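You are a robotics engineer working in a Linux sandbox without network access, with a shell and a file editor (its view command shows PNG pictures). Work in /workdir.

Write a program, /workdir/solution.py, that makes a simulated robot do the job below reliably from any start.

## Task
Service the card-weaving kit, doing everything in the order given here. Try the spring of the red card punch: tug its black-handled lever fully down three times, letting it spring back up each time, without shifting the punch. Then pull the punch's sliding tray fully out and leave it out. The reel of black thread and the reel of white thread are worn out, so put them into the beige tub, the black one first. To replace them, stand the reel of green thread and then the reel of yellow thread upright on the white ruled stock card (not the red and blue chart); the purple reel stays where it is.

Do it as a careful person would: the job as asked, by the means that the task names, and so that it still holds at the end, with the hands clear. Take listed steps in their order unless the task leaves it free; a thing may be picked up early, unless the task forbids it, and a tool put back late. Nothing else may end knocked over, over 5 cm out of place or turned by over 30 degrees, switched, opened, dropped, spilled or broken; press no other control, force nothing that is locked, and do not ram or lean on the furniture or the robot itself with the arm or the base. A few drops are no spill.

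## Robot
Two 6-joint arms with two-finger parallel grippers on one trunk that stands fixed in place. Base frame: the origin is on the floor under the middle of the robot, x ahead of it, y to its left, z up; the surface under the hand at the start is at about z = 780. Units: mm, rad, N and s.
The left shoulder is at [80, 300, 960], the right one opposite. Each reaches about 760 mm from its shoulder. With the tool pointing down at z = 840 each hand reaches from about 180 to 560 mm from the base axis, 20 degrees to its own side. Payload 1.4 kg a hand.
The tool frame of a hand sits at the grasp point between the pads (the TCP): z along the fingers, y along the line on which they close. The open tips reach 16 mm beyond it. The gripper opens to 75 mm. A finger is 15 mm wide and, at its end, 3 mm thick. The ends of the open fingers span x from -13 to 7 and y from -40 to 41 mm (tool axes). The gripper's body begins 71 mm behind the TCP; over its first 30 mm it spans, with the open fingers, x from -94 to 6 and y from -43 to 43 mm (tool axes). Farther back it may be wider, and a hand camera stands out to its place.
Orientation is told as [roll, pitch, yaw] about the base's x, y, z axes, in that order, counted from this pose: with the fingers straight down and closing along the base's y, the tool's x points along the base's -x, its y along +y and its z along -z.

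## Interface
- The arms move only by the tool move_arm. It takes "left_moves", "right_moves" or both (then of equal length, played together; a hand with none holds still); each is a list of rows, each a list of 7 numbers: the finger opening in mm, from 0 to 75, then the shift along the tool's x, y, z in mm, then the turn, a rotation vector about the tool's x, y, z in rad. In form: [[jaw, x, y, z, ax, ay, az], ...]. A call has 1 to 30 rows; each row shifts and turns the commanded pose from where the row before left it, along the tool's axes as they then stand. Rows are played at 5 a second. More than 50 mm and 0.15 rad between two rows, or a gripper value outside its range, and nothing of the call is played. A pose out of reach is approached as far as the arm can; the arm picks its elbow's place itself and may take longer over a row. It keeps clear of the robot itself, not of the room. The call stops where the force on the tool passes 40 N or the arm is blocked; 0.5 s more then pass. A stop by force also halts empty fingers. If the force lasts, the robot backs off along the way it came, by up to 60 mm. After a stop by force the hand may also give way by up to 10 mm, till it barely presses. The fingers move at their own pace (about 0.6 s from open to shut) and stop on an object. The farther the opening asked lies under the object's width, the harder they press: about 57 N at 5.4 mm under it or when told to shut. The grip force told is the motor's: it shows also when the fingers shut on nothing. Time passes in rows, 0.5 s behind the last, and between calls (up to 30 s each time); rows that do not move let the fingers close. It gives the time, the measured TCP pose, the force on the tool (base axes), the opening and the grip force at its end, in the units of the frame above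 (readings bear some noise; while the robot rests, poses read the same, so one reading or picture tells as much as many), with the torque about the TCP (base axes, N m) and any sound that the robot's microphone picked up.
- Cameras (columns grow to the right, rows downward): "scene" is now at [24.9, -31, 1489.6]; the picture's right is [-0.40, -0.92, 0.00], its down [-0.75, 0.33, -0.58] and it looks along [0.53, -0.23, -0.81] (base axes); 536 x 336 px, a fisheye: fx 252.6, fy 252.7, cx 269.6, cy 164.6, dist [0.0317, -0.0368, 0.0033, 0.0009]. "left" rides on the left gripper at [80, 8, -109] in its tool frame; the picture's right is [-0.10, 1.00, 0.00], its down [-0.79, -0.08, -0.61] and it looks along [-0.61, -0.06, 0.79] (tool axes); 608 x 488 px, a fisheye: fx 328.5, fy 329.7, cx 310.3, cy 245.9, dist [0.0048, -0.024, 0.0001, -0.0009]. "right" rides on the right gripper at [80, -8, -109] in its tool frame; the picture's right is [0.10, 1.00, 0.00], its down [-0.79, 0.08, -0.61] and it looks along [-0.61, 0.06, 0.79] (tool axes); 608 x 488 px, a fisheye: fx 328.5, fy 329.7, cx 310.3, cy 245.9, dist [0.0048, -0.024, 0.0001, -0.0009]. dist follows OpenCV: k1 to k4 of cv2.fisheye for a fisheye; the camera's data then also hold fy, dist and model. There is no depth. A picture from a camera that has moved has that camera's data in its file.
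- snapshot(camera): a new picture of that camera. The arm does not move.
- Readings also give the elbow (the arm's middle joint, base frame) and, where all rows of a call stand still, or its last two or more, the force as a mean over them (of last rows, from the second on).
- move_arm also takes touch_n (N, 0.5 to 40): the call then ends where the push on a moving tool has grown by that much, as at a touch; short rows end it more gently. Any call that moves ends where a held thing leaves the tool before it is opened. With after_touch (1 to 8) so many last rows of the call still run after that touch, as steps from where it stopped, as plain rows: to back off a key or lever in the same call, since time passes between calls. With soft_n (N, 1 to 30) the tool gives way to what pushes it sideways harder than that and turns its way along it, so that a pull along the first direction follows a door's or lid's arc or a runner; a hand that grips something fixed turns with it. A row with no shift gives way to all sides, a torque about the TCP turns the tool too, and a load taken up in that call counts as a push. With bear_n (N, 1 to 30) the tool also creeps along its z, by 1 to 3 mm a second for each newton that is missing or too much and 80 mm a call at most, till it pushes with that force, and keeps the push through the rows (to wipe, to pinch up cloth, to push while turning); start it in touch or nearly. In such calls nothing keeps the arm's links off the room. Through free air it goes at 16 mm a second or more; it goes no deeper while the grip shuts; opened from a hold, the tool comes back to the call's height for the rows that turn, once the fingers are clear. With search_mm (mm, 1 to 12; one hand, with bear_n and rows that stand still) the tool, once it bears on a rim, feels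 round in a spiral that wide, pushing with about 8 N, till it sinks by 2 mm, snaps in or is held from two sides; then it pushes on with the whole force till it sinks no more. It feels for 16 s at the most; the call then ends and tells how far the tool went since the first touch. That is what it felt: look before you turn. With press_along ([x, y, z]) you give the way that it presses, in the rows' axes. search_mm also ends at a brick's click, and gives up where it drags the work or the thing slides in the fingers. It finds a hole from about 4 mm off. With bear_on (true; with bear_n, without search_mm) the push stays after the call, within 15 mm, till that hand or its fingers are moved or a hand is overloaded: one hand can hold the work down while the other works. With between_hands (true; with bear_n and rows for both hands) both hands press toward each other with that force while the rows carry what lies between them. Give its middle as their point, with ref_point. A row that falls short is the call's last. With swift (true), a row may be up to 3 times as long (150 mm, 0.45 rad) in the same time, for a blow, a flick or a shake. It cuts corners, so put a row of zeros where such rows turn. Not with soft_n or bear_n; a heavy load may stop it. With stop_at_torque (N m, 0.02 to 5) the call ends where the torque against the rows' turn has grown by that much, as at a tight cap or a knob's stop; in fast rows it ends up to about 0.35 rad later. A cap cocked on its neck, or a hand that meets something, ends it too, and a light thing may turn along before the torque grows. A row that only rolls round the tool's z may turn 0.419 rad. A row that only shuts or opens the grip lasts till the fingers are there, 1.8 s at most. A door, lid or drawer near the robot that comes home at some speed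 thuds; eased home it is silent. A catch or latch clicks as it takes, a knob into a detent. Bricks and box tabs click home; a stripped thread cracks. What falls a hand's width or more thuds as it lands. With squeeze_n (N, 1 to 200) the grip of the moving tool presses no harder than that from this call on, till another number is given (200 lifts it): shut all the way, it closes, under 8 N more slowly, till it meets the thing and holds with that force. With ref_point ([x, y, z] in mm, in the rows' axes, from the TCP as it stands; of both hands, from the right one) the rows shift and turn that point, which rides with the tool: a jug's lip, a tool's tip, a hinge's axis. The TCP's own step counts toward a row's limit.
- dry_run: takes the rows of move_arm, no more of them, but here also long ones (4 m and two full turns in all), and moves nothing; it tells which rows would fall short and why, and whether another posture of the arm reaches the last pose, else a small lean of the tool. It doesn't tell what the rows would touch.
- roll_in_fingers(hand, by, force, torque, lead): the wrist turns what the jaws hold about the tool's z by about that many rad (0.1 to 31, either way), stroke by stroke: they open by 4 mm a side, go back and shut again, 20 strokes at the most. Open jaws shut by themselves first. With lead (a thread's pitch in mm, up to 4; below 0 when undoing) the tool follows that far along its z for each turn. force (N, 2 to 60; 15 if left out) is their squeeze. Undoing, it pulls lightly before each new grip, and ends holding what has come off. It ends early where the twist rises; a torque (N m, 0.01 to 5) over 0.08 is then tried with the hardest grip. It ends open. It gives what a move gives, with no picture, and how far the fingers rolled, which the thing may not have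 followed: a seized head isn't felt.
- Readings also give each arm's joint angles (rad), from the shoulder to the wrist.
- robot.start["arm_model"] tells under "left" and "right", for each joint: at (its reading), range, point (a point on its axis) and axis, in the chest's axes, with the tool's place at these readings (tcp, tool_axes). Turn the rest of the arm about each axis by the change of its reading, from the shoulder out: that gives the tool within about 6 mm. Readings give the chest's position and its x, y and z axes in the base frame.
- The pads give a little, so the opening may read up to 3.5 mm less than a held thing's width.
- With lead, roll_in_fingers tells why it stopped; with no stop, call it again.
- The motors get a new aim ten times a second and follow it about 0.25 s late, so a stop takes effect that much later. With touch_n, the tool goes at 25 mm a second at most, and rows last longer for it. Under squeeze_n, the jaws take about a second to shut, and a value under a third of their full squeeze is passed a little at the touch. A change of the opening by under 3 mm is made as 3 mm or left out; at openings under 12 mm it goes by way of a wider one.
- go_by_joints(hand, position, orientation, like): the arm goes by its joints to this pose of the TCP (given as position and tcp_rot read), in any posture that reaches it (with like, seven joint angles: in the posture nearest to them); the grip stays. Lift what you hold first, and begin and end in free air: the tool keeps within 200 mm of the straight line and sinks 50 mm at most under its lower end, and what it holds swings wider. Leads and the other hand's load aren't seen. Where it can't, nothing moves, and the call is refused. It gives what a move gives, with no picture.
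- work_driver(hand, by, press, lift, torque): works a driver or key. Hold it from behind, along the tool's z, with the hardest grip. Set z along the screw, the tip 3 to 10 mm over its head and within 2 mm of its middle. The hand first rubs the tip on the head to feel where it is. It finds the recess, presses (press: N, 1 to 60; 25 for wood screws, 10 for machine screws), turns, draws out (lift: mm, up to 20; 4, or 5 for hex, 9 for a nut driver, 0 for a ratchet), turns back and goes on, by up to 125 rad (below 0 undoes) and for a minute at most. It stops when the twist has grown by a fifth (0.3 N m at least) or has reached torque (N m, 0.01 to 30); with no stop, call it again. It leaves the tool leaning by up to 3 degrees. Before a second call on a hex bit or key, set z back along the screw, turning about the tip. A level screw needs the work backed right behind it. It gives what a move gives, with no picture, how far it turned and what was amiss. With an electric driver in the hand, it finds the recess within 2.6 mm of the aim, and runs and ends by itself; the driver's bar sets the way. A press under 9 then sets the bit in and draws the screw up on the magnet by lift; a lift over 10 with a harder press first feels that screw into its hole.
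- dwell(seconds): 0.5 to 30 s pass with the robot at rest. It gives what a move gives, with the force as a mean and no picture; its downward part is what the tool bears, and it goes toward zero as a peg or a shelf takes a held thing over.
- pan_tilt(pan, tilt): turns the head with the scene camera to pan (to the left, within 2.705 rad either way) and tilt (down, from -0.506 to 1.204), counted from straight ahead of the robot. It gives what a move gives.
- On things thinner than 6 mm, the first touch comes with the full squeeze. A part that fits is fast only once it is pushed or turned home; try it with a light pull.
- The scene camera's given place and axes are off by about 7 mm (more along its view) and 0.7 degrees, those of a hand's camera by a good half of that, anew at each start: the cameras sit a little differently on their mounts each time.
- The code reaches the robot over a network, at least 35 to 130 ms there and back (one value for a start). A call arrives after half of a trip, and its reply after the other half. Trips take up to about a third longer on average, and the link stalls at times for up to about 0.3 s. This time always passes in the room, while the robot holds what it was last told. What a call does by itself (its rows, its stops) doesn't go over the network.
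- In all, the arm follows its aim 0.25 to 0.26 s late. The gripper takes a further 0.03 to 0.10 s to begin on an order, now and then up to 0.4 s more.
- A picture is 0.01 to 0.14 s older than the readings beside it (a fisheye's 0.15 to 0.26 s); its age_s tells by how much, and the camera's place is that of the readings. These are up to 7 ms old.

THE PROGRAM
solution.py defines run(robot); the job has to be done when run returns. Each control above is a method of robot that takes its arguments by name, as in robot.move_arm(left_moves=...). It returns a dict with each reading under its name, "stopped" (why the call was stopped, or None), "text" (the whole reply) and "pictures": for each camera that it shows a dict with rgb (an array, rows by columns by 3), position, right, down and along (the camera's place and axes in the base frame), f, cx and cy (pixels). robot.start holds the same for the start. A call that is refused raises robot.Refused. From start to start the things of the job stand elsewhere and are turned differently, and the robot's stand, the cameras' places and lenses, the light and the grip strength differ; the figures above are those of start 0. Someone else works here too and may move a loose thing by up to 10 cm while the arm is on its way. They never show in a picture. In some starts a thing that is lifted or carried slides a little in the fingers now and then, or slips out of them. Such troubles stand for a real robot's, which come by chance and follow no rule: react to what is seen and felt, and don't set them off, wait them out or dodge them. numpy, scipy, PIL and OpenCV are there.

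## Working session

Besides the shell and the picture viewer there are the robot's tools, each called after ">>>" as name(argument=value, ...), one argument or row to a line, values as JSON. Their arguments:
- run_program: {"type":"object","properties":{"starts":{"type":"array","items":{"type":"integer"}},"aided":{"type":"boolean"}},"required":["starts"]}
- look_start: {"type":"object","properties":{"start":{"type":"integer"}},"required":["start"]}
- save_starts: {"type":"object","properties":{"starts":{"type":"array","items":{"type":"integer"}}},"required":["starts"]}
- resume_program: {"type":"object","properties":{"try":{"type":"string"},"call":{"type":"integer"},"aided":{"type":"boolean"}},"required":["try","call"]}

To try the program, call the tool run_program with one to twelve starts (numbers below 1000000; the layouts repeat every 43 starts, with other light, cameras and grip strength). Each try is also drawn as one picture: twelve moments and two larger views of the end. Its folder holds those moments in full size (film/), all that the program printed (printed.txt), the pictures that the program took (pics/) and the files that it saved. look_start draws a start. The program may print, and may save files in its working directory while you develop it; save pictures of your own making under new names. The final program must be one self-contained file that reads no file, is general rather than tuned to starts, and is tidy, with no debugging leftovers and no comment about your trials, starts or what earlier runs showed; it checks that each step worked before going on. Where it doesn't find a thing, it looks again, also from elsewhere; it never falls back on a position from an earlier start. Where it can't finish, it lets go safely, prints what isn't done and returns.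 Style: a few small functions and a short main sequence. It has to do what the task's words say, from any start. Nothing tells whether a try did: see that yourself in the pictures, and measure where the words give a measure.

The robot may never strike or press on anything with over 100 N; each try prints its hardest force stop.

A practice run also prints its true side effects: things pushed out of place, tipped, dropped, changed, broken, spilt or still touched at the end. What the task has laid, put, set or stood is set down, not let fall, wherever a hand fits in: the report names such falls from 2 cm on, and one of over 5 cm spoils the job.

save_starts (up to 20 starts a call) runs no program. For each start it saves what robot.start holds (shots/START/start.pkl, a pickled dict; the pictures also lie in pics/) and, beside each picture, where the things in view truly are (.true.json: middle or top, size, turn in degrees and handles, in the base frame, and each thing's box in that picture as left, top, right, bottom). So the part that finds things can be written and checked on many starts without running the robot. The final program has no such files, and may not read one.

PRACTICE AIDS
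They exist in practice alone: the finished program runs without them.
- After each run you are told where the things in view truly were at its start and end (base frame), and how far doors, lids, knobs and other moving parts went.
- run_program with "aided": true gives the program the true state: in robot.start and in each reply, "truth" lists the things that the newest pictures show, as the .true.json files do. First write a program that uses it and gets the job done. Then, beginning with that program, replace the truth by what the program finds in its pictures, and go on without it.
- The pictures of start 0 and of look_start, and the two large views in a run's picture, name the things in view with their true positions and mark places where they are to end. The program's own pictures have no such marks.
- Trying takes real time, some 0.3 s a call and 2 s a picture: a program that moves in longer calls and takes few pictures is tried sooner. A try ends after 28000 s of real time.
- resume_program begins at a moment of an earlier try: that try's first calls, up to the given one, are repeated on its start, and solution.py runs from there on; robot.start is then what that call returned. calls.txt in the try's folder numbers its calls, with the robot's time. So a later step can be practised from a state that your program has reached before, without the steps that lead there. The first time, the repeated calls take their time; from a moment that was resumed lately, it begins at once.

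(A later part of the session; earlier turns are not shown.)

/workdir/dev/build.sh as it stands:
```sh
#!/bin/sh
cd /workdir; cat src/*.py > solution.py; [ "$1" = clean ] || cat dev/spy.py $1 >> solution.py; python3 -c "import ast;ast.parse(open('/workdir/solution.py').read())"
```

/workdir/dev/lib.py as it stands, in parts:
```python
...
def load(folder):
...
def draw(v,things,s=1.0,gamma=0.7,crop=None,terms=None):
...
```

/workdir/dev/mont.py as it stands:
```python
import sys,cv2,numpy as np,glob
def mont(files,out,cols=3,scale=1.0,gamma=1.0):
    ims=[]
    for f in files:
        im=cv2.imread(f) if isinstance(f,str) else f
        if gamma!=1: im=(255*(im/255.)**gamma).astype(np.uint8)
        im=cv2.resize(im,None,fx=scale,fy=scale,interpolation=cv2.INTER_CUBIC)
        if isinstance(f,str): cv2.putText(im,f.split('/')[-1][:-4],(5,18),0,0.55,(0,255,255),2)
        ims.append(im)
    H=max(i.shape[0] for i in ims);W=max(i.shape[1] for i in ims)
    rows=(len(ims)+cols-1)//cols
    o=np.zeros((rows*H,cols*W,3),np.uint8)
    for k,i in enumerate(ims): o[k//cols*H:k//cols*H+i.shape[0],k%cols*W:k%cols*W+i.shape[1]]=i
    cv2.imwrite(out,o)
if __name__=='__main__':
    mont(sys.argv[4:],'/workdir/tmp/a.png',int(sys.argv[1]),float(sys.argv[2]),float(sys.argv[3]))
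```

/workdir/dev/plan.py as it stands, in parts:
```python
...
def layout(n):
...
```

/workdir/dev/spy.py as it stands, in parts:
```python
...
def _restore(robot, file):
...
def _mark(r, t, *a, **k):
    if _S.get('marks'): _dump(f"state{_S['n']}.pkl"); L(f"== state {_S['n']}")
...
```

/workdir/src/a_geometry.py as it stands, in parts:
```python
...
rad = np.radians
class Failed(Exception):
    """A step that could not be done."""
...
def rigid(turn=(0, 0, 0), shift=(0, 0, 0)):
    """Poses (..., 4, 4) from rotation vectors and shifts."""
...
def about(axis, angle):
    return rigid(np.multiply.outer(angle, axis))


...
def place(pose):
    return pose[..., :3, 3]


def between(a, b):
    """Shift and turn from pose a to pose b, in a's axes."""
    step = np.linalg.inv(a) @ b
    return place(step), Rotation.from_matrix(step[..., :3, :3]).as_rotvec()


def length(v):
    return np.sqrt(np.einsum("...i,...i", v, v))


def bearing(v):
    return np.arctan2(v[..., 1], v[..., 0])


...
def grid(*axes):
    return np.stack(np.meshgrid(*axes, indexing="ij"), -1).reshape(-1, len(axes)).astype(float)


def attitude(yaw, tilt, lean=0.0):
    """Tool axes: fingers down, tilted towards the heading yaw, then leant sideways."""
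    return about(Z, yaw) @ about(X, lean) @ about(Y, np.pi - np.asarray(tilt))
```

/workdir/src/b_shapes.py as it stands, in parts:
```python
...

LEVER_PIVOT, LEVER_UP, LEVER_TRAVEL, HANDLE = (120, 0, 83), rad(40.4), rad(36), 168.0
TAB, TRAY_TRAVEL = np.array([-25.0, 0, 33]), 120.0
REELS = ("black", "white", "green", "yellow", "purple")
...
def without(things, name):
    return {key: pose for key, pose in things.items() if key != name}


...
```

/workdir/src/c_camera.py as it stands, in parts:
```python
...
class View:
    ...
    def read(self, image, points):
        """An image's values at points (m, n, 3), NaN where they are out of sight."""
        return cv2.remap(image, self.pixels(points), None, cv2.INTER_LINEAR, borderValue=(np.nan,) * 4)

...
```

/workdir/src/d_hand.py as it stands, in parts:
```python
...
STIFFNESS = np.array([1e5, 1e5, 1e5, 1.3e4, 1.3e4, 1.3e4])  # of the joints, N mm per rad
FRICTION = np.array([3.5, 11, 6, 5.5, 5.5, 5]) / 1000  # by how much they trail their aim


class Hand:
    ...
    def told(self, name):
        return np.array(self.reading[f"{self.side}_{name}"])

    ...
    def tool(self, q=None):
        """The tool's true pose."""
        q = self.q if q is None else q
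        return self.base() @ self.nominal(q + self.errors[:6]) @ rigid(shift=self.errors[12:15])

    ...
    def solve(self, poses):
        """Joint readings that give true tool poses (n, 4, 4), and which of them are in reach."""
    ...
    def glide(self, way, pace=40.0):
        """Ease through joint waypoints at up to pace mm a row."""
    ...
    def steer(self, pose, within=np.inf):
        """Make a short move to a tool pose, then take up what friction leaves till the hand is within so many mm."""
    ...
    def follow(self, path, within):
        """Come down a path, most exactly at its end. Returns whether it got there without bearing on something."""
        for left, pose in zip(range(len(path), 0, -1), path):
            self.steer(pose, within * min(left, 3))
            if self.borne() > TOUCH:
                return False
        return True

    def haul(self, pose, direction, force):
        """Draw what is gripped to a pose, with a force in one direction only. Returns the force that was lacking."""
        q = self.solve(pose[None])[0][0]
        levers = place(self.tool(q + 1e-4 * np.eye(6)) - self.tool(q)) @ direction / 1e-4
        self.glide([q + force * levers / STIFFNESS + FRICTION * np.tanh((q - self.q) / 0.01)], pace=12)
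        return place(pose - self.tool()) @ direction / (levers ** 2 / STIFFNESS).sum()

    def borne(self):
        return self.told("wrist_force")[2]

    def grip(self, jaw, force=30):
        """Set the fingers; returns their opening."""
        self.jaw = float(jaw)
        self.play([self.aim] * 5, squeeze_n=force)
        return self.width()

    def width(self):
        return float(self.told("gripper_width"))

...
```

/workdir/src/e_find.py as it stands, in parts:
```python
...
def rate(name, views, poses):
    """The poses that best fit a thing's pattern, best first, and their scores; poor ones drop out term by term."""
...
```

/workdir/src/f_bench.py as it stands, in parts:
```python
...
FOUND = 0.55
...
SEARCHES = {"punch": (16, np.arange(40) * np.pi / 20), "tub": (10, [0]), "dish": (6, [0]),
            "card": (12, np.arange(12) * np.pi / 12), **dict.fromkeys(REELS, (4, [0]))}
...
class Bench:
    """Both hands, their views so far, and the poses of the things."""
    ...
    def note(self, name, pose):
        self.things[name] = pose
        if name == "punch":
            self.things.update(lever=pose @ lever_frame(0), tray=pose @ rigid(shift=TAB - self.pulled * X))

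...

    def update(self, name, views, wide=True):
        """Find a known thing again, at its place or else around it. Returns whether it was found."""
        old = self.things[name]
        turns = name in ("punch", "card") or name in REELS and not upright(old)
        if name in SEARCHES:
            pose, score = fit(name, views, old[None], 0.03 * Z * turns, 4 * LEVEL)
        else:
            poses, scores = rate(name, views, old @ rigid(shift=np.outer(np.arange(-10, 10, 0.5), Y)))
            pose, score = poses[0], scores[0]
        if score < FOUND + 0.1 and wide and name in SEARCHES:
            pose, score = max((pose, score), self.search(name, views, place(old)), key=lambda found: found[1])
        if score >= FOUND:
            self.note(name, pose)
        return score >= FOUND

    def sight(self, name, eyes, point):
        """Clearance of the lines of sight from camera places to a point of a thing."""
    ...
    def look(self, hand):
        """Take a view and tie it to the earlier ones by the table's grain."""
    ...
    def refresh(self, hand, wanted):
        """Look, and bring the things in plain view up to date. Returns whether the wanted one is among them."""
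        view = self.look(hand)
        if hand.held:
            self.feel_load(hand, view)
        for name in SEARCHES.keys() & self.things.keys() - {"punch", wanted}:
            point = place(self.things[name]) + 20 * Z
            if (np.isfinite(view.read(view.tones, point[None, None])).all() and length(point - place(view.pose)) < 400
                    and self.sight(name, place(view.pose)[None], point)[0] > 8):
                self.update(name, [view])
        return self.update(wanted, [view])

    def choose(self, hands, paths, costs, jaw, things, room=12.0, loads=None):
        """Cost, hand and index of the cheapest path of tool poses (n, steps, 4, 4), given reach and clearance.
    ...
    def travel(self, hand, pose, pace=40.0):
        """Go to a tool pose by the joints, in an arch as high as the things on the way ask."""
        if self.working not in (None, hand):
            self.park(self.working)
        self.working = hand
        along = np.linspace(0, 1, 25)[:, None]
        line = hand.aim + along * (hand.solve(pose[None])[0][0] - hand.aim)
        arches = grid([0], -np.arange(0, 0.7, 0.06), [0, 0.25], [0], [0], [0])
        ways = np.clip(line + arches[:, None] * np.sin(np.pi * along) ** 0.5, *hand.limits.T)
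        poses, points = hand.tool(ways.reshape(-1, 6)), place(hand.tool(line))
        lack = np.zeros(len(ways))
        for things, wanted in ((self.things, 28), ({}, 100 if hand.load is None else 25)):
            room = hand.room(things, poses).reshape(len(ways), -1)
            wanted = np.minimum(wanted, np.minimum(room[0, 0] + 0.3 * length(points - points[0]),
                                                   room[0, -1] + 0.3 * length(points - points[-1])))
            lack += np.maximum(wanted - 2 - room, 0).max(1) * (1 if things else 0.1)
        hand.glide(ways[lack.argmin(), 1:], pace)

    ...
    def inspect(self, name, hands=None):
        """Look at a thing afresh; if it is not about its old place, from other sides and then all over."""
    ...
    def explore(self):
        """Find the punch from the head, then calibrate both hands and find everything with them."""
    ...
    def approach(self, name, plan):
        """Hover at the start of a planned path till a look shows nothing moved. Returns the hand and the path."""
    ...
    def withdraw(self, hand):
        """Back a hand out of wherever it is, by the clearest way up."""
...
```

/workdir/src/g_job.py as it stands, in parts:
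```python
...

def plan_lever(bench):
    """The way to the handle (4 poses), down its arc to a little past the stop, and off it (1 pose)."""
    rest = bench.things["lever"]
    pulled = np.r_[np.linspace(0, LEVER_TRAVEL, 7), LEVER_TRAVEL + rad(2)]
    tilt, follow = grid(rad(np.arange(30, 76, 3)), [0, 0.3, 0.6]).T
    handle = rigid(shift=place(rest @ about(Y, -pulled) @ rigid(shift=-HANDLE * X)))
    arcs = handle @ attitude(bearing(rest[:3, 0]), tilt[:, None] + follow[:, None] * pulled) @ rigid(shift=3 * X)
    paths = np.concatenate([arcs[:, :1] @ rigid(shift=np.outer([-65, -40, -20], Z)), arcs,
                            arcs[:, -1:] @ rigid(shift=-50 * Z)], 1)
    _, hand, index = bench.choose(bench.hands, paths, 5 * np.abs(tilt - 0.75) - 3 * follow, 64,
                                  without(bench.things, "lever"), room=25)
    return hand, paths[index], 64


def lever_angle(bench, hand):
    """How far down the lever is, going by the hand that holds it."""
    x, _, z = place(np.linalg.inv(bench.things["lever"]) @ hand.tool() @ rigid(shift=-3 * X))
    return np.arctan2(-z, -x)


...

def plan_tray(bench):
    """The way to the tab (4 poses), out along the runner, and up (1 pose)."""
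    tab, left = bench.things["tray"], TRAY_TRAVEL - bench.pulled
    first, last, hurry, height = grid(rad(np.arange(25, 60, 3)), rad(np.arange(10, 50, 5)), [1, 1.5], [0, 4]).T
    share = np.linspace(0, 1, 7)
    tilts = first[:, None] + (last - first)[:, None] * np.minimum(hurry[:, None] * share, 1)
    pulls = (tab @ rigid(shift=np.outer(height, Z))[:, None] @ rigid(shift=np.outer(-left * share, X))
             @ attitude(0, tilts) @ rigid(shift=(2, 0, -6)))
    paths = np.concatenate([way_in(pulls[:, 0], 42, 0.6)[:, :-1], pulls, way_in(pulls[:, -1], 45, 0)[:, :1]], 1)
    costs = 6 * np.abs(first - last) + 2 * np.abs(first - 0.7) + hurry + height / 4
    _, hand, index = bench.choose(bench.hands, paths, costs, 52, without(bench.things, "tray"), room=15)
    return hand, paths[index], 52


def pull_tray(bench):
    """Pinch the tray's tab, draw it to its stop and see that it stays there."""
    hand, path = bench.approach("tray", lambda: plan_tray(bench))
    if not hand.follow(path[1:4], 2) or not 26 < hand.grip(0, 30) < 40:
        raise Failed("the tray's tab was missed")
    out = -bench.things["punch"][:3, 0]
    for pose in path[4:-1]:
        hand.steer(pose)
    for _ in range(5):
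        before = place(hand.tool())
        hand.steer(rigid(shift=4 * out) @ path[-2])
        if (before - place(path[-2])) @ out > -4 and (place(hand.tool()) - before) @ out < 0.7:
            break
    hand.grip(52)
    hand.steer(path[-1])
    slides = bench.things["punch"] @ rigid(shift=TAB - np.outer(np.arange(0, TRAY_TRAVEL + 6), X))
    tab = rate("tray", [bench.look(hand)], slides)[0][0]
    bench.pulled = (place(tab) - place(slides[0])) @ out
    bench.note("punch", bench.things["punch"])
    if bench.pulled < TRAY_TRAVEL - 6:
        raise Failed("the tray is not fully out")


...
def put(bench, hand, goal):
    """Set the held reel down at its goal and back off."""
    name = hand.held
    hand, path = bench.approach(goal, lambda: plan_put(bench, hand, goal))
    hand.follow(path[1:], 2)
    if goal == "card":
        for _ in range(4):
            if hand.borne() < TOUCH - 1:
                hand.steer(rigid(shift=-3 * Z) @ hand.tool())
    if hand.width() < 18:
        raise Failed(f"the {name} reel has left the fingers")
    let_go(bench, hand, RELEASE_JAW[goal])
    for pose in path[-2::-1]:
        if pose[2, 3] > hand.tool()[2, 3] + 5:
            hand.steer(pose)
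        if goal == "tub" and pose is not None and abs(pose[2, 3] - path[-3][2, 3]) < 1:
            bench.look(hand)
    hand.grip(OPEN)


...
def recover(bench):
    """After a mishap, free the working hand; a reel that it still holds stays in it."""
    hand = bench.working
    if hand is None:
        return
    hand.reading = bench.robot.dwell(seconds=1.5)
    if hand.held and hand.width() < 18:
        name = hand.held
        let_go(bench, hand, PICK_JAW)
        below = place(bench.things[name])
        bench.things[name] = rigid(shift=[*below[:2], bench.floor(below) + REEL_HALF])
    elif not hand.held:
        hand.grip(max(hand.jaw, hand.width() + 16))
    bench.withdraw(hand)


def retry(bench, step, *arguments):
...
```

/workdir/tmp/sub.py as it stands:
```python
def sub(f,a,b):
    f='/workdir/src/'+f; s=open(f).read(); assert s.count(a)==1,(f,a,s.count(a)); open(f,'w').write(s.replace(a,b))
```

View /workdir/tmp/a.png

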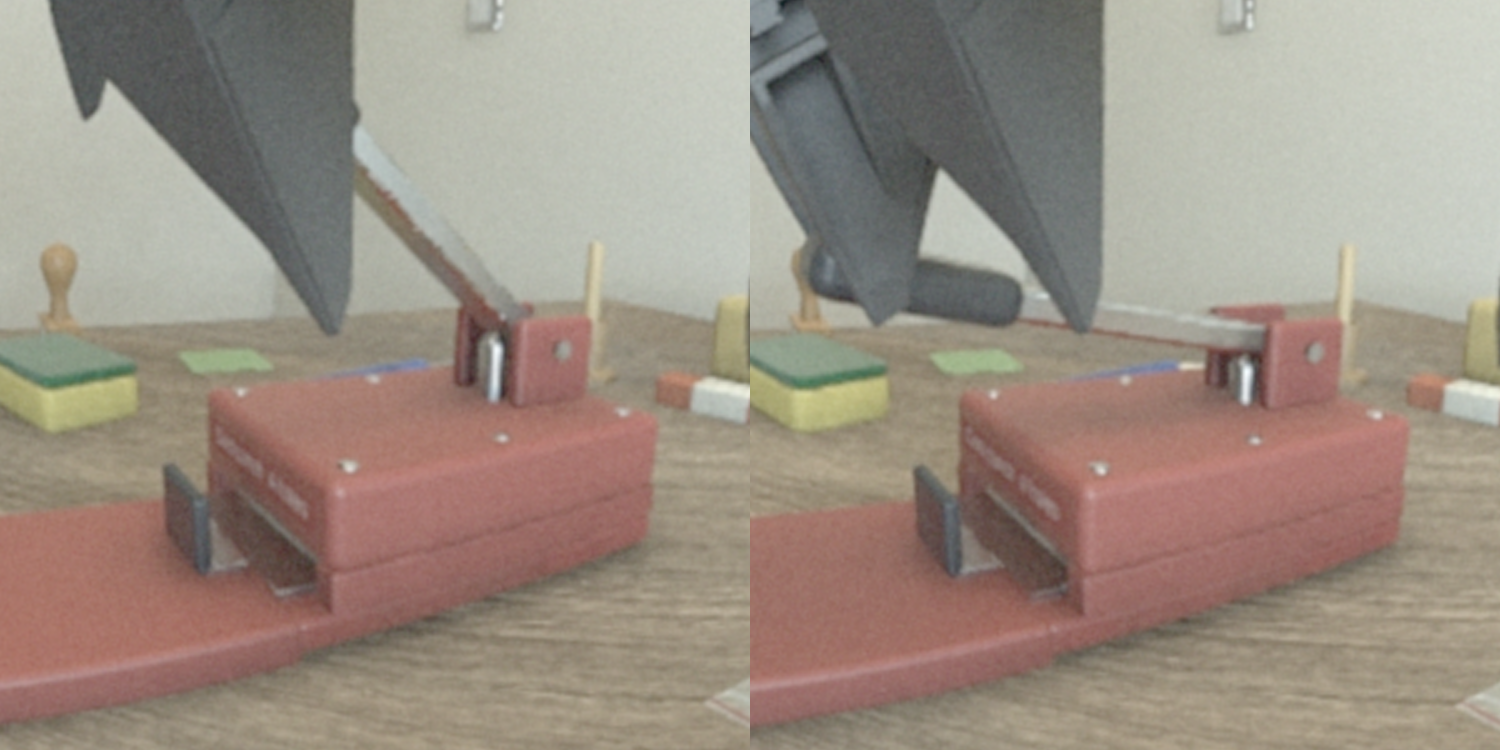

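```bash
cd /workdir; python3 - <<'EOF'
exec(open('/workdir/tmp/sub.py').read())
s=open('src/d_hand.py').read(); i=s.index('    def haul'); j=s.index('    def borne')
s=s[:i]+'''    def haul(self, pose, direction, force):
        """Draw what is gripped along a direction to a pose, with a force vector. Returns how many N it lacked."""
        q = self.solve(pose[None])[0][0]
        levers = place(self.tool(q + 1e-4 * np.eye(6)) - self.tool(q)) / 1e-4
        self.glide([q + levers @ force / STIFFNESS + FRICTION * np.tanh((q - self.q) / 0.01)], pace=12)
        return place(pose - self.tool()) @ direction / ((levers @ direction) ** 2 / STIFFNESS).sum()

'''+s[j:]
open('src/d_hand.py','w').write(s)
EOF
cat > tmp/x.py <<'EOF'
def _run(robot):
    bench = _restore(robot, '/workdir/runs/014_start0/state62.pkl')
    now = lambda: [t['now'] for t in hand.reading['truth'] if 'now' in t] + [t['centre'][0] for t in hand.reading['truth'] if t['name'] == 'card punch']
    hand, path = bench.approach("tray", lambda: plan_tray(bench))
    hand.follow(path[1:4], 2); print(hand.grip(0, 30)); first = place(hand.tool())
    out = -bench.things["punch"][:3, 0]; force = 2
    for pose in [*path[4:-1], *[rigid(shift=4 * out) @ path[-2]] * 3]:
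        lack = hand.haul(pose, out, force * out)
        print(f"{(place(hand.tool()) - first) @ out:.1f} F{force:.1f} lack {lack:.1f}", hand.told('wrist_force'), now())
        force += min(lack, 2)
    hand.haul(hand.tool(), out, 0 * out); hand.grip(52); hand.steer(path[-1]); bench.look(hand); print(now())
    bench.pulled = 120; bench.note("punch", bench.things["punch"])
    for last, slant, squeeze in ((30, 0.35, 45),):
        hand, path = bench.approach("lever", lambda: plan_lever(bench))
        rest = bench.things["lever"]; force = 6
        def at(p, tilt):
            return rigid(shift=place(rest @ about(Y, -p) @ rigid(shift=-178 * X))) @ attitude(bearing(rest[:3, 0]), rad(tilt)) @ rigid(shift=3 * X)
        hand.follow([path[1], path[2], at(0, 48)], 2.5); hand.grip(0, squeeze)
        for p in (6, 12, 18, 24, 29, 33, 36, 37):
            frame = rest @ about(Y, -rad(p))
            lack = hand.haul(at(rad(p), 48 + (last - 48) * min(p / 30, 1)), -frame[:3, 2], force * (-frame[:3, 2] + slant * frame[:3, 0]))
            sh, tu = between(hand.tool(hand.aim), hand.tool())
            print(p, f"{np.degrees(lever_angle(bench, hand)):.1f} F{force:.1f} off {length(sh):.0f}", now())
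            force += lack + (1.5 if p < 30 else 0)
EOF
dev/build.sh tmp/x.py
```

```text
(no output)
```

>>> resume_program(
  try="runs/014_start0",
  call=62,
  aided=true,
)

```text
start 0: the program ran to its end; ended at 155 s after 41 calls; force stops 0; side effects: punch lever is still touched; picture: runs/018_start0/film.png
truly, at the start (base frame, mm): card punch lever middle [667.0, 60.0, 932.0], turned to -0.0 degrees (shut 0.0, open 36.0); card punch tray middle [659.0, 60.0, 801.0], slid to 0.0 (shut 0.0, open 120.0); thread spool middle [590.0, -154.0, 805.0], turned -90.0 degrees; waste tub middle [609.0, -359.0, 828.0], turned -3.0 degrees; thread spool middle [590.0, -186.0, 805.0], turned -90.0 degrees; thread spool middle [414.0, -112.0, 801.0], turned -168.0 degrees; pasteboard stock card middle [479.0, -236.0, 780.0], turned -92.0 degrees; thread spool middle [387.0, -155.0, 801.0], turned -90.0 degrees; ink pad middle [470.0, 450.0, 788.0], turned -90.0 degrees; thread spool middle [480.0, -470.0, 801.0], turned -90.0 degrees; sponge middle [600.0, 300.0, 796.0]; bead dish middle [590.0, -170.0, 796.0], turned -90.0 degrees; rubber stamp middle [630.0, 470.0, 819.0], turned -90.0 degrees; threading chart middle [733.0, -280.0, 780.0], its own corners [[677.0, -190.0, 780.0], [671.0, -365.0, 780.0], [789.0, -370.0, 780.0], [795.0, -194.0, 780.0]], 100% lying open; green card blank middle [740.0, 375.0, 780.0], turned -95.0 degrees; card punch middle [630.0, 60.0, 827.0], turned -90.0 degrees
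truly, at the end (base frame, mm): card punch lever middle [642.0, 60.0, 870.0], turned to 36.0 degrees (shut 0.0, open 36.0); card punch tray middle [539.0, 60.0, 801.0], slid to 120.0 (shut 0.0, open 120.0); thread spool middle [590.0, -154.0, 805.0], turned -90.0 degrees; waste tub middle [609.0, -359.0, 828.0], turned -3.0 degrees; thread spool middle [590.0, -186.0, 805.0], turned -90.0 degrees; thread spool middle [414.0, -112.0, 801.0], turned -168.0 degrees; pasteboard stock card middle [479.0, -236.0, 780.0], turned -92.0 degrees; thread spool middle [387.0, -155.0, 801.0], turned -90.0 degrees; blue card blank middle [560.0, 60.0, 800.0], turned -90.0 degrees; card punch middle [630.0, 60.0, 827.0], turned -90.0 degrees; card punch ram middle [729.0, 60.0, 829.0], slid to 9.8 (shut 0.0, open 10.0); bead dish middle [590.0, -170.0, 796.0], turned -90.0 degrees; sponge middle [600.0, 300.0, 796.0]; thread spool middle [480.0, -470.0, 801.0], turned -90.0 degrees; lace bobbin bag middle [779.0, -133.0, 789.0], turned -90.0 degrees; pliers middle [842.0, 253.0, 788.0], turned 10.0 degrees
truly, parts that move: card punch lever turns from 0 (shut) to 36 (open) degrees: -0 at the start, -0 to 36 on the way, 36 at the end; card punch tray slides from 0 (shut) to 120 (open) mm: 0 at the start, 0 to 120 on the way, 120 at the end; card punch ram slides from 0 (shut) to 10 (open) mm: -0 at the start, -0 to 9.8 on the way, 9.8 at the end
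35.6
18.5 F2.0 lack 0.7 [ 4.5 -1.6 -0.9] [-0.0, 18.9, -0.0, 630.0]
41.0 F2.7 lack 0.1 [ 0.4  0.8 -0.5] [-0.0, 41.1, -0.0, 630.0]
59.8 F2.8 lack 0.4 [ 5.1 -1.3 -0.3] [-0.0, 60.2, -0.0, 630.0]
80.1 F3.2 lack 0.3 [ 5.5 -1.6  1. ] [-0.0, 80.9, -0.0, 630.0]
102.3 F3.5 lack -0.3 [ 5.  -2.8 -0.2] [-0.0, 102.8, -0.0, 630.0]
119.6 F3.2 lack 0.4 [ 7.1 -4.  -0.2] [-0.0, 120.0, -0.0, 630.0]
120.3 F3.6 lack 1.2 [ 8.2 -5.2 -0.9] [-0.0, 120.0, -0.0, 630.0]
120.6 F4.8 lack 1.1 [ 6.4 -3.1 -0.1] [-0.0, 120.0, -0.0, 630.0]
120.3 F5.9 lack 1.2 [ 8.3 -4.   0. ] [-0.0, 120.0, -0.0, 630.0]
[-0.0, 120.0, -0.0, 630.0]
6 1.3 F6.0 off 64 [0.0, 120.0, 0.0, 630.0]
12 6.2 F9.5 off 89 [4.5, 120.0, 1.2, 630.0]
18 14.8 F13.6 off 99 [13.4, 120.0, 3.7, 630.0]
24 22.1 F16.7 off 98 [21.1, 120.0, 5.7, 630.0]
29 27.5 F19.1 off 98 [26.7, 120.0, 7.3, 630.0]
33 31.6 F21.5 off 93 [30.7, 120.0, 8.4, 630.0]
36 34.0 F22.4 off 94 [33.5, 120.0, 9.1, 630.0]
37 36.7 F23.7 off 98 [36.0, 120.0, 9.8, 630.0]
calls 103 pictures 3 cpu 3
```

```bash
cd /workdir; cat > tmp/t.py <<'EOF'
exec(open('/workdir/dev/plan.py').read().split("if __name__")[0])
for n in range(33):
    b=layout(n); p=place(b.things['lever']@about(Y,-rad(30))@rigid(shift=-178*X))
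    print(n,[int(length((p-h.points[0])[:2])) for h in b.hands],end=' | ')
print()
for f in glob.glob('/workdir/shots/*/pics/*.true.json'):
    for t in json.load(open(f))['things']:
        if 'blue card' in t['name'] or 'ram' in t['name'].split(): print(f[15:35],t)
EOF
python3 tmp/t.py | cut -c1-900 | head -8; python3 - <<'EOF'
exec(open('/workdir/dev/lib.py').read())
b=bench('/workdir/runs/018_start0')
for n,tr in b.raw['truths'].items():
    for t in tr:
        if 'blue card' in t['name'] or 'ram' in t['name'].split() or 'tray' in t['name']: print(n,t)
mont([draw(v,{},1,0.6) for v in b.views[17:]],'/workdir/tmp/a.png',3)
EOF
```

```text
0 [628, 568] | 1 [690, 473] | 2 [698, 595] | 3 [619, 502] | 4 [478, 866] | 5 [670, 613] | 6 [728, 581] | 7 [657, 548] | 8 [658, 548] | 9 [628, 568] | 10 [669, 613] | 11 [698, 596] | 12 [670, 613] | 13 [669, 613] | 14 [628, 568] | 15 [619, 502] | 16 [698, 596] | 17 [760, 516] | 18 [698, 596] | 19 [696, 416] | 20 [739, 643] | 21 [698, 596] | 22 [728, 581] | 23 [698, 596] | 24 [712, 659] | 25 [698, 595] | 26 [698, 596] | 27 [690, 533] | 28 [760, 516] | 29 [657, 548] | 30 [697, 595] | 31 [658, 548] | 32 [658, 548] | 
17/pics/000_scene.tr {'name': 'card punch ram', 'centre': [729.0, 260.0, 839.0], 'moves': 'slides', 'axis': [0.0, 0.0, -1.0], 'now': -0.0, 'shut_open': [0.0, 10.0]}
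17/pics/000_right.tr {'name': 'card punch ram', 'centre': [729.0, 260.0, 839.0], 'moves': 'slides', 'axis': [0.0, 0.0, -1.0], 'now': -0.0, 'shut_open': [0.0, 10.0], 'box': [576, 387, 591, 407]}
17/pics/000_left.tru {'name': 'card punch ram', 'centre': [729.0, 260.0, 839.0], 'moves': 'slides', 'axis': [0.0, 0.0, -1.0], 'now': -0.0, 'shut_open': [0.0, 10.0]}
27/pics/000_scene.tr {'name': 'card punch ram', 'centre': [729.0, 160.0, 839.0], 'moves': 'slides', 'axis': [0.0, 0.0, -1.0], 'now': -0.0, 'shut_open': [0.0, 10.0]}
27/pics/000_right.tr {'name': 'card punch ram', 'centre': [729.0, 160.0, 839.0], 'moves': 'slides', 'axis': [0.0, 0.0, -1.0], 'now': -0.0, 'shut_open': [0.0, 10.0], 'box': [540, 405, 556, 426]}
27/pics/000_left.tru {'name': 'card punch ram', 'centre': [729.0, 160.0, 839.0], 'moves': 'slides', 'axis': [0.0, 0.0, -1.0], 'now': -0.0, 'shut_open': [0.0, 10.0]}
6/pics/000_scene.tru {'name': 'card punch ram', 'centre': [779.0, 160.0, 839.0], 'moves': 'slides', 'axis': [0.0, 0.0, -1.0], 'now': -0.0, 'shut_open': [0.0, 10.0]}
67 {'name': 'card punch tray', 'centre': [659.0, 60.0, 801.0], 'handles': [[605.0, 60.0, 816.0]], 'moves': 'slides', 'axis': [-1.0, 0.0, 0.0], 'now': 0.0, 'shut_open': [0.0, 120.0]}
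67 {'name': 'card punch ram', 'centre': [729.0, 60.0, 839.0], 'moves': 'slides', 'axis': [0.0, 0.0, -1.0], 'now': -0.0, 'shut_open': [0.0, 10.0]}
86 {'name': 'card punch tray', 'centre': [539.0, 60.0, 801.0], 'handles': [[485.0, 60.0, 816.0]], 'moves': 'slides', 'axis': [-1.0, 0.0, 0.0], 'now': 120.0, 'shut_open': [0.0, 120.0]}
86 {'name': 'blue card blank', 'centre': [560.0, 60.0, 800.0], 'size': [58.0, 61.0, 1.0], 'yaw': -90.0, 'tilt': 0, 'foot_top_z': [800.0, 801.0]}
86 {'name': 'card punch ram', 'centre': [729.0, 60.0, 839.0], 'moves': 'slides', 'axis': [0.0, 0.0, -1.0], 'now': -0.0, 'shut_open': [0.0, 10.0]}
91 {'name': 'card punch tray', 'centre': [539.0, 60.0, 801.0], 'handles': [[485.0, 60.0, 816.0]], 'moves': 'slides', 'axis': [-1.0, 0.0, 0.0], 'now': 120.0, 'shut_open': [0.0, 120.0]}
91 {'name': 'blue card blank', 'centre': [560.0, 60.0, 800.0], 'size': [58.0, 61.0, 1.0], 'yaw': -90.0, 'tilt': 0, 'foot_top_z': [800.0, 801.0]}
91 {'name': 'card punch ram', 'centre': [729.0, 60.0, 839.0], 'moves': 'slides', 'axis': [0.0, 0.0, -1.0], 'now': -0.0, 'shut_open': [0.0, 10.0]}
```

View /workdir/tmp/a.png

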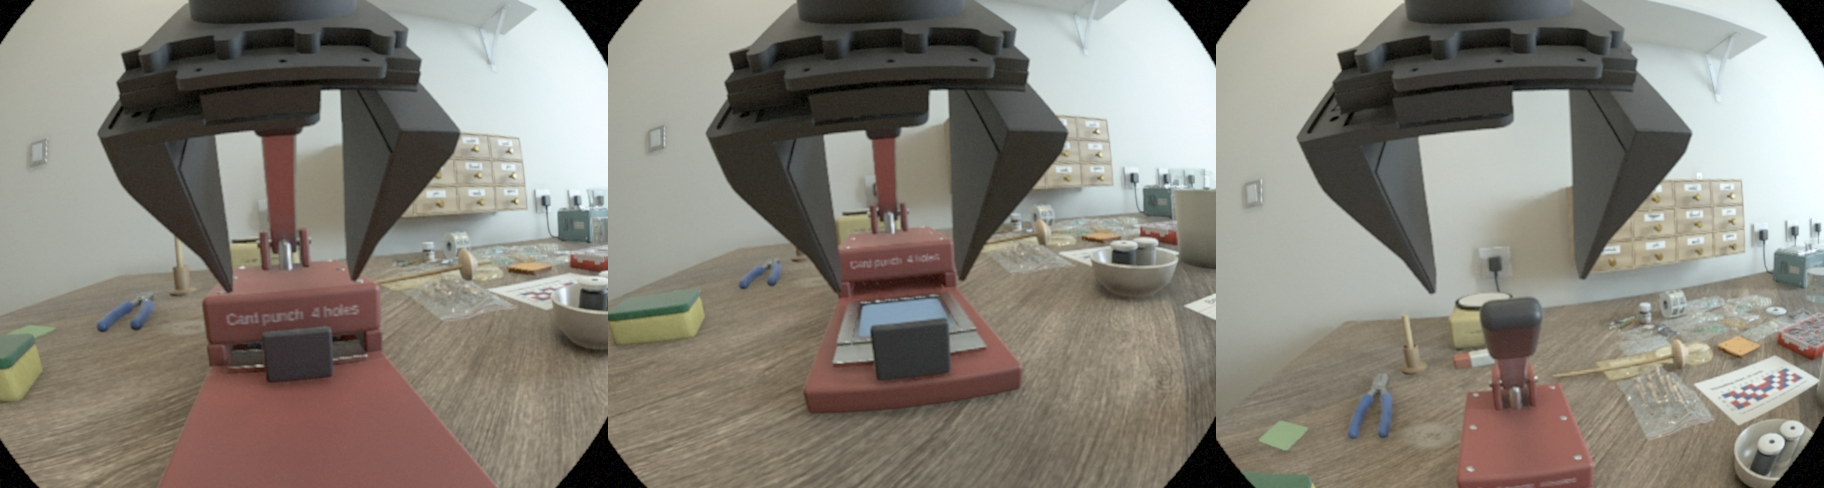

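```bash
cd /workdir; cat > tmp/x.py <<'EOF'
_S['marks']=1
def _run(robot):
    bench = Bench(robot); bench.explore(); bench.inspect("punch"); _mark(0, 0)
    now = lambda: [t['now'] for t in hand.reading['truth'] if 'now' in t] + [t['centre'][0] for t in hand.reading['truth'] if t['name'] == 'card punch']
    hand, path = bench.approach("lever", lambda: plan_lever(bench))
    rest = bench.things["lever"]; force = 6; first = np.degrees(np.arctan2(-path[3][2,0], -path[3][2,2]))
    def at(p, tilt):
        return rigid(shift=place(rest @ about(Y, -p) @ rigid(shift=-178 * X))) @ attitude(bearing(rest[:3, 0]), rad(tilt)) @ rigid(shift=3 * X)
    hand.follow([path[1], path[2], at(0, first)], 2.5); hand.grip(0, 200)
    try:
      for p in (6, 12, 18, 24, 29, 33, 34, 34, 34, 34, 34, 34, 34, 34, 34, 34):
        frame = rest @ about(Y, -rad(p))
        lack = hand.haul(at(rad(p), first + (15 - first) * min(p / 30, 1)), -frame[:3, 2], force * (-frame[:3, 2] + 0.25 * frame[:3, 0]))
        sh, tu = between(hand.tool(hand.aim), hand.tool())
        print(p, f"{np.degrees(lever_angle(bench, hand)):.1f} F{force:.1f} off {length(sh):.0f} {length(tu):.2f}", hand.told('wrist_force'), now())
        force += lack + (1.5 if p < 30 else 0)
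    except Failed as e: print(e)
EOF
dev/build.sh tmp/x.py
```

```text
(no output)
```

>>> run_program(
  starts=[19],
  aided=true,
)

```text
start 19: the program ran to its end; ended at 130 s after 83 calls; force stops 0; side effects: punch lever is still touched; picture: runs/019_start19/film.png
truly, at the start (base frame, mm): card punch lever middle [567.0, 260.0, 932.0], turned to -0.0 degrees (shut 0.0, open 36.0); card punch tray middle [559.0, 260.0, 801.0], slid to 0.0 (shut 0.0, open 120.0); thread spool middle [490.0, 46.0, 805.0], turned -90.0 degrees; waste tub middle [518.0, -270.0, 828.0], turned -146.0 degrees; thread spool middle [490.0, 14.0, 805.0], turned -90.0 degrees; thread spool middle [300.0, 142.0, 801.0], turned 57.0 degrees; pasteboard stock card middle [345.0, 58.0, 780.0], turned 166.0 degrees; thread spool middle [381.0, -97.0, 801.0], turned -25.0 degrees; thread spool middle [380.0, -270.0, 801.0], turned -90.0 degrees; card punch middle [530.0, 260.0, 827.0], turned -90.0 degrees; card punch ram middle [629.0, 260.0, 839.0], slid to -0.0 (shut 0.0, open 10.0); sponge middle [500.0, 500.0, 796.0]; bead box lid middle [671.0, -277.0, 805.0], turned to -0.0 degrees (shut 0.0, open 170.0); red bead box middle [671.0, -280.0, 792.0], turned -91.0 degrees; bead dish middle [490.0, 30.0, 796.0], turned -90.0 degrees; threading chart middle [633.0, -80.0, 780.0], its own corners [[577.0, 10.0, 780.0], [571.0, -165.0, 780.0], [689.0, -170.0, 780.0], [695.0, 6.0, 780.0]], 100% lying open
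truly, at the end (base frame, mm): card punch lever middle [546.0, 260.0, 892.0], turned to 24.4 degrees (shut 0.0, open 36.0); card punch tray middle [559.0, 260.0, 801.0], slid to 0.0 (shut 0.0, open 120.0); thread spool middle [490.0, 46.0, 805.0], turned -90.0 degrees; waste tub middle [518.0, -270.0, 828.0], turned -146.0 degrees; thread spool middle [490.0, 14.0, 805.0], turned -90.0 degrees; thread spool middle [300.0, 142.0, 801.0], turned 57.0 degrees; pasteboard stock card middle [345.0, 58.0, 780.0], turned 166.0 degrees; thread spool middle [381.0, -97.0, 801.0], turned -25.0 degrees; card punch middle [530.0, 260.0, 827.0], turned -90.0 degrees; card punch ram middle [629.0, 260.0, 833.0], slid to 6.6 (shut 0.0, open 10.0); thread spool middle [380.0, -270.0, 801.0], turned -90.0 degrees; bead dish middle [490.0, 30.0, 796.0], turned -90.0 degrees; sponge middle [500.0, 500.0, 796.0]; lace bobbin bag middle [679.0, 67.0, 789.0], turned -90.0 degrees; pliers middle [742.0, 453.0, 788.0], turned 10.0 degrees; green card blank middle [640.0, 575.0, 780.0], turned -95.0 degrees
truly, parts that move: card punch lever turns from 0 (shut) to 36 (open) degrees: -0 at the start, -0 to 29.4 on the way, 24.4 at the end; card punch tray slides from 0 (shut) to 120 (open) mm: 0 at the start, 0 to 0 on the way, 0 at the end; card punch ram slides from 0 (shut) to 10 (open) mm: -0 at the start, -0 to 8 on the way, 6.6 at the end; bead box lid turns from 0 (shut) to 170 (open) degrees: -0 at the start, -0 to -0 on the way, -0 at the end
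6 0.3 F6.0 off 57 0.21 [0.5 1.1 6. ] [-0.0, 0.0, 0.0, 530.0]
12 5.6 F10.2 off 75 0.27 [-2.3  0.7 10.8] [5.1, 0.0, 1.4, 530.0]
18 15.5 F15.2 off 74 0.27 [-2.5  0.6 13.2] [15.8, 0.0, 4.3, 530.0]
24 22.7 F18.3 off 68 0.23 [-2.1  1.4 15.5] [23.6, 0.0, 6.4, 530.0]
29 27.8 F20.8 off 62 0.19 [-5.1  1.  16.6] [29.2, 0.0, 7.9, 530.0]
33 28.6 F23.5 off 75 0.18 [-2.3  0.6 24.9] [29.3, 0.0, 8.0, 530.0]
34 30.5 F28.3 off 81 0.18 [-3.1  0.6 28.1] [29.4, 0.0, 8.0, 530.0]
34 30.8 F32.3 off 89 0.20 [-7.   0.3 30.3] [29.4, 0.0, 8.0, 530.0]
34 30.7 F35.9 off 98 0.23 [-6.2  0.6 34. ] [29.4, 0.0, 8.0, 530.0]
the left arm stopped: stopped in row 3 (left hand): the arm was blocked; the commanded pose is now the measured one
calls 83 pictures 20 cpu 15
```

```bash
cd /workdir; for r in 016_start0 017_start0 019_start19; do echo $r; grep -B4 -h "STOP" runs/$r/log.txt | cut -c1-120 | sed 's/_run>//'; done
```

```text
016_start0
#79 120s haul l n4 [587.1  64.9 891.8] y24 t32 l0 F[-3.3  0.3 21.4] w33.8 g26.1
      lag [ -6.3 129.   93.3  22.8 -21.2  20.7] T[ 1.5  0.5 -0.7]
#80 122s haul l n5 [587.2  65.3 884.3] y24 t32 l1 F[-7.3  1.8 24.6] w33.8 g26.3
      lag [-12.3 159.1  99.9  12.8 -25.2  22.3] T[-1.4 -1.1 -2.8]
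#81 123s haul l n4 [598.9  65.4 917.8] y24 t38 l-0 F[-4.   1.2  8.1] w33.8 g26.1 STOP stopped in row 4 (left hand):
--
#106 161s haul l n3 [587.7  67.4 888.9] y24 t42 l0 F[-8.1  1.6 23.6] w33.8 g45.5
      lag [-19.3 137.5  72.7  60.9 -28.1  21.2] T[ 0.7  1.1 -0.7]
#107 162s haul l n4 [587.2  66.9 883.9] y24 t43 l0 F[-10.1   0.7  25.4] w33.8 g45.9
      lag [-25.5 156.6  72.9  56.6 -27.2  21.8] T[ 1.   0.8 -1. ]
#108 164s haul l n4 [594.4  67.2 914.1] y24 t47 l0 F[-4.7  2.4  7.9] w33.8 g47.0 STOP stopped in row 4 (left hand):
017_start0
      lag [-12.7 130.6 109.5   9.9 -23.5  15.7] T[1.9 2.5 0.6]
#84 picture 3 right peek>look>view
   view 19 ties 3 0.5s
#86 131s _run l n15 [586.1  66.3 891.4] y24 t32 l0 F[-12.8   3.6  24.1] w33.8 g45.1
#87 133s _run l n15 [592.2  66.7 916.7] y24 t35 l0 F[-4.1  1.   7.2] w33.8 g45.6 STOP stopped in row 8 (left hand): the 
019_start19
#81 128s haul l n3 [480.9 266.9 891.2] y5 t17 l0 F[-7.   0.3 30.3] w33.8 g56.8
      lag [  2.  152.7  90.4 -38.9   1.3  16. ] T[-0.3 -2.5 -0.8]
#82 129s haul l n3 [481.4 266.3 891.6] y5 t17 l0 F[-6.2  0.6 34. ] w33.8 g56.9
      lag [  0.6 169.3  96.  -37.5   0.9  16. ] T[-1.2 -2.8 -1.9]
#83 130s haul l n3 [487.9 266.9 914. ] y4 t20 l0 F[-1.  -0.5  8.5] w33.8 g57.1 STOP stopped in row 3 (left hand): t
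```

```bash
cd /workdir; python3 - <<'EOF'
exec(open('/workdir/tmp/sub.py').read())
sub('d_hand.py','''        self.glide([q + levers @ force / STIFFNESS + FRICTION * np.tanh((q - self.q) / 0.01)], pace=12)
''','''        lead = q - self.q + levers @ force / STIFFNESS + FRICTION * np.tanh((q - self.q) / 0.01)
        self.glide([self.q + np.clip(lead, -LONGEST_LEAD, LONGEST_LEAD)], pace=12)
''')
sub('d_hand.py','''trail their aim
''','''trail their aim
LONGEST_LEAD = 0.158  # an aim much farther ahead of a joint counts as a blocked arm
''')
sub('b_shapes.py','''LEVER_PIVOT, LEVER_UP, LEVER_TRAVEL, HANDLE = (120, 0, 83), rad(40.4), rad(36), 168.0
''','''LEVER_PIVOT, LEVER_UP, HANDLE = (120, 0, 83), rad(40.4), 177.0
LEVER_TRAVEL = rad(29.3)  # with the tray in
''')
s=open('src/g_job.py').read(); i=s.index('def plan_lever'); j=s.index('def plan_tray')
s=s[:i]+'''PULLS = rad([0, 6, 12, 18, 24, 29, 32.5])


def plan_lever(bench):
    """The way to the handle (3 poses), down its arc to just past the stop, back to where it is let go, and off it."""
    rest = bench.things["lever"]
    first, last = grid(rad(np.arange(48, 76, 3)), rad(np.arange(27, 60, 3))).T
    tilts = np.c_[first[:, None] + np.outer(last - first, np.minimum(PULLS / LEVER_TRAVEL, 1)), first]
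    handle = rigid(shift=place(rest @ about(Y, -np.r_[PULLS, PULLS[4]]) @ rigid(shift=-HANDLE * X)))
    arcs = handle @ attitude(bearing(rest[:3, 0]), tilts) @ rigid(shift=3 * X)
    paths = np.concatenate([arcs[:, :1] @ rigid(shift=np.outer([-60, -40, -20], Z)), arcs,
                            arcs[:, -1:] @ rigid(shift=-50 * Z)], 1)
    _, hand, index = bench.choose(bench.hands, paths, 10 * first + 15 * last, 64, without(bench.things, "lever"), room=20)
    return hand, paths[index], 64


def lever_angle(bench, hand):
    """How far down the lever is, going by the hand that holds it."""
    x, _, z = place(np.linalg.inv(bench.things["lever"]) @ hand.tool() @ rigid(shift=-3 * X))
    return np.arctan2(-z, -x)


def tug_lever(bench):
    """Grip the handle, pull it down till more force takes it no farther, and let it spring back."""
    hand, path = bench.approach("lever", lambda: plan_lever(bench))
    if not hand.follow(path[1:4], 3) or not 28 < hand.grip(0, 45) < 40:
        raise Failed("the lever's handle was missed")
    force, last = 6.0, len(PULLS) - 1
    for step in np.minimum(np.arange(1, 14), last):
        along, _, up = (bench.things["lever"] @ about(Y, -PULLS[step]))[:3, :3].T
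        before = lever_angle(bench, hand)
        lacking = hand.haul(path[3 + step], -up, force * (0.45 * along - up))  # slanted, to spare the soft wrist
        force = min(force + max(lacking + 1.5 * (step < last), 1.5), 30)
        down = before > LEVER_TRAVEL - rad(2) and lever_angle(bench, hand) < before + rad(0.8) and hand.width() > 28
        if down or hand.width() < 28:
            break
    hand.haul(path[-2], Z, 0 * Z)
    hand.glide([hand.solve(path[-2:-1])[0][0]], pace=12)
    hand.grip(64)
    hand.steer(path[-1])
    if not down:
        raise Failed("the lever did not go fully down")


def try_spring(bench):
    """Three tugs; the look before each, and one after the last, show that the lever is up."""
    for _ in range(3):
        retry(bench, tug_lever)
    bench.approach("lever", lambda: plan_lever(bench))


'''+s[j:]
i=s.index('''    for pose in path[4:-1]:'''); j=s.index('''    hand.grip(52)''')
s=s[:i]+'''    force, end = 2.5, rigid(shift=4 * out) @ path[-2]
    for pose in [*path[4:-1], *[end] * 6]:
        before = place(hand.tool())
        force = min(force + np.clip(hand.haul(pose, out, force * out), pose is end, 1.5), 10)
        if (before - place(end)) @ out > -9 and (place(hand.tool()) - before) @ out < 0.7:
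            break
    hand.haul(hand.tool(), out, 0 * out)
'''+s[j:]
s=s.replace('''    hand.haul(path[-2], Z, 0 * Z)
    hand.glide(''','''    hand.glide(''')
s=s.replace('''    bench.withdraw(hand)

''','''    hand.aim = hand.q
    bench.withdraw(hand)

''')
s=s.replace('''        if goal == "tub" and pose is not None and abs(''','''        if goal == "tub" and abs(''')
open('src/g_job.py','w').write(s)
sub('f_bench.py','''                self.update(name, [view])
''','''                self.update(name, [view], doubt=0.12)
''')
sub('f_bench.py','''SEARCHES.keys() & self.things.keys() - {"punch", wanted}:''','''[name for name in SEARCHES if name in self.things and name != wanted]:''')
sub('f_bench.py','''    def update(self, name, views, wide=True):
        """Find a known thing again, at its place or else around it. Returns whether it was found."""''','''    def update(self, name, views, doubt=0.0):
        """Find a known thing again, at its place or else around it. Returns whether it was found.

        doubt: by how much a new place must fit better than the old one to be believed.
        """''')
sub('f_bench.py','''        if score < FOUND + 0.1 and wide and name in SEARCHES:''','''        if score < FOUND + 0.1 and name in SEARCHES:''')
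sub('f_bench.py','''        if score >= FOUND:
            self.note(name, pose)
        return score >= FOUND

    def sight''','''        if score >= max(FOUND, rate(name, views, old[None])[1][0]) + doubt:
            self.note(name, pose)
        return score >= FOUND

    def sight''')
EOF
echo "_S['marks']=1" > tmp/m.py; dev/build.sh tmp/m.py
```

```text
(no output)
```

>>> run_program(
  starts=[0],
  aided=true,
)

```text
start 0: the program ran to its end; ended at 909 s after 511 calls; force stops 0; side effects: none; picture: runs/020_start0/film.png
truly, at the start (base frame, mm): card punch lever middle [667.0, 60.0, 932.0], turned to -0.0 degrees (shut 0.0, open 36.0); card punch tray middle [659.0, 60.0, 801.0], slid to 0.0 (shut 0.0, open 120.0); thread spool middle [590.0, -154.0, 805.0], turned -90.0 degrees; waste tub middle [609.0, -359.0, 828.0], turned -3.0 degrees; thread spool middle [590.0, -186.0, 805.0], turned -90.0 degrees; thread spool middle [414.0, -112.0, 801.0], turned -168.0 degrees; pasteboard stock card middle [479.0, -236.0, 780.0], turned -92.0 degrees; thread spool middle [387.0, -155.0, 801.0], turned -90.0 degrees; ink pad middle [470.0, 450.0, 788.0], turned -90.0 degrees; thread spool middle [480.0, -470.0, 801.0], turned -90.0 degrees; sponge middle [600.0, 300.0, 796.0]; bead dish middle [590.0, -170.0, 796.0], turned -90.0 degrees; rubber stamp middle [630.0, 470.0, 819.0], turned -90.0 degrees; threading chart middle [733.0, -280.0, 780.0], its own corners [[677.0, -190.0, 780.0], [671.0, -365.0, 780.0], [789.0, -370.0, 780.0], [795.0, -194.0, 780.0]], 100% lying open; green card blank middle [740.0, 375.0, 780.0], turned -95.0 degrees; card punch middle [630.0, 60.0, 827.0], turned -90.0 degrees
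truly, at the end (base frame, mm): card punch lever middle [667.0, 60.0, 932.0], turned to -0.0 degrees (shut 0.0, open 36.0); card punch tray middle [539.0, 60.0, 801.0], slid to 120.0 (shut 0.0, open 120.0); thread spool middle [639.0, -387.0, 805.0], turned -28.0 degrees; waste tub middle [610.0, -371.0, 828.0], turned -3.0 degrees; thread spool middle [601.0, -364.0, 798.0], turned -118.0 degrees; thread spool middle [463.0, -268.0, 802.0], turned 173.0 degrees; pasteboard stock card middle [479.0, -236.0, 780.0], turned -92.0 degrees; thread spool middle [482.0, -223.0, 802.0], turned 1.0 degrees; ink pad middle [470.0, 450.0, 788.0], turned -90.0 degrees; thread spool middle [480.0, -470.0, 801.0], turned -90.0 degrees; sponge middle [600.0, 300.0, 796.0]; rubber stamp middle [630.0, 470.0, 819.0], turned -90.0 degrees; bead dish middle [590.0, -170.0, 796.0], turned -90.0 degrees
truly, parts that move: card punch lever turns from 0 (shut) to 36 (open) degrees: -0 at the start, -0 to 29.3 on the way, -0 at the end; card punch tray slides from 0 (shut) to 120 (open) mm: 0 at the start, 0 to 120 on the way, 120 at the end; card punch ram slides from 0 (shut) to 10 (open) mm: -0 at the start, -0 to 8 on the way, -0 at the end; bead box lid turns from 0 (shut) to 170 (open) degrees: -0 at the start, -0 to -0 on the way, -0 at the end
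could not get over the black
could not get over the black
could not get over the black
calls 511 pictures 88 cpu 179
```

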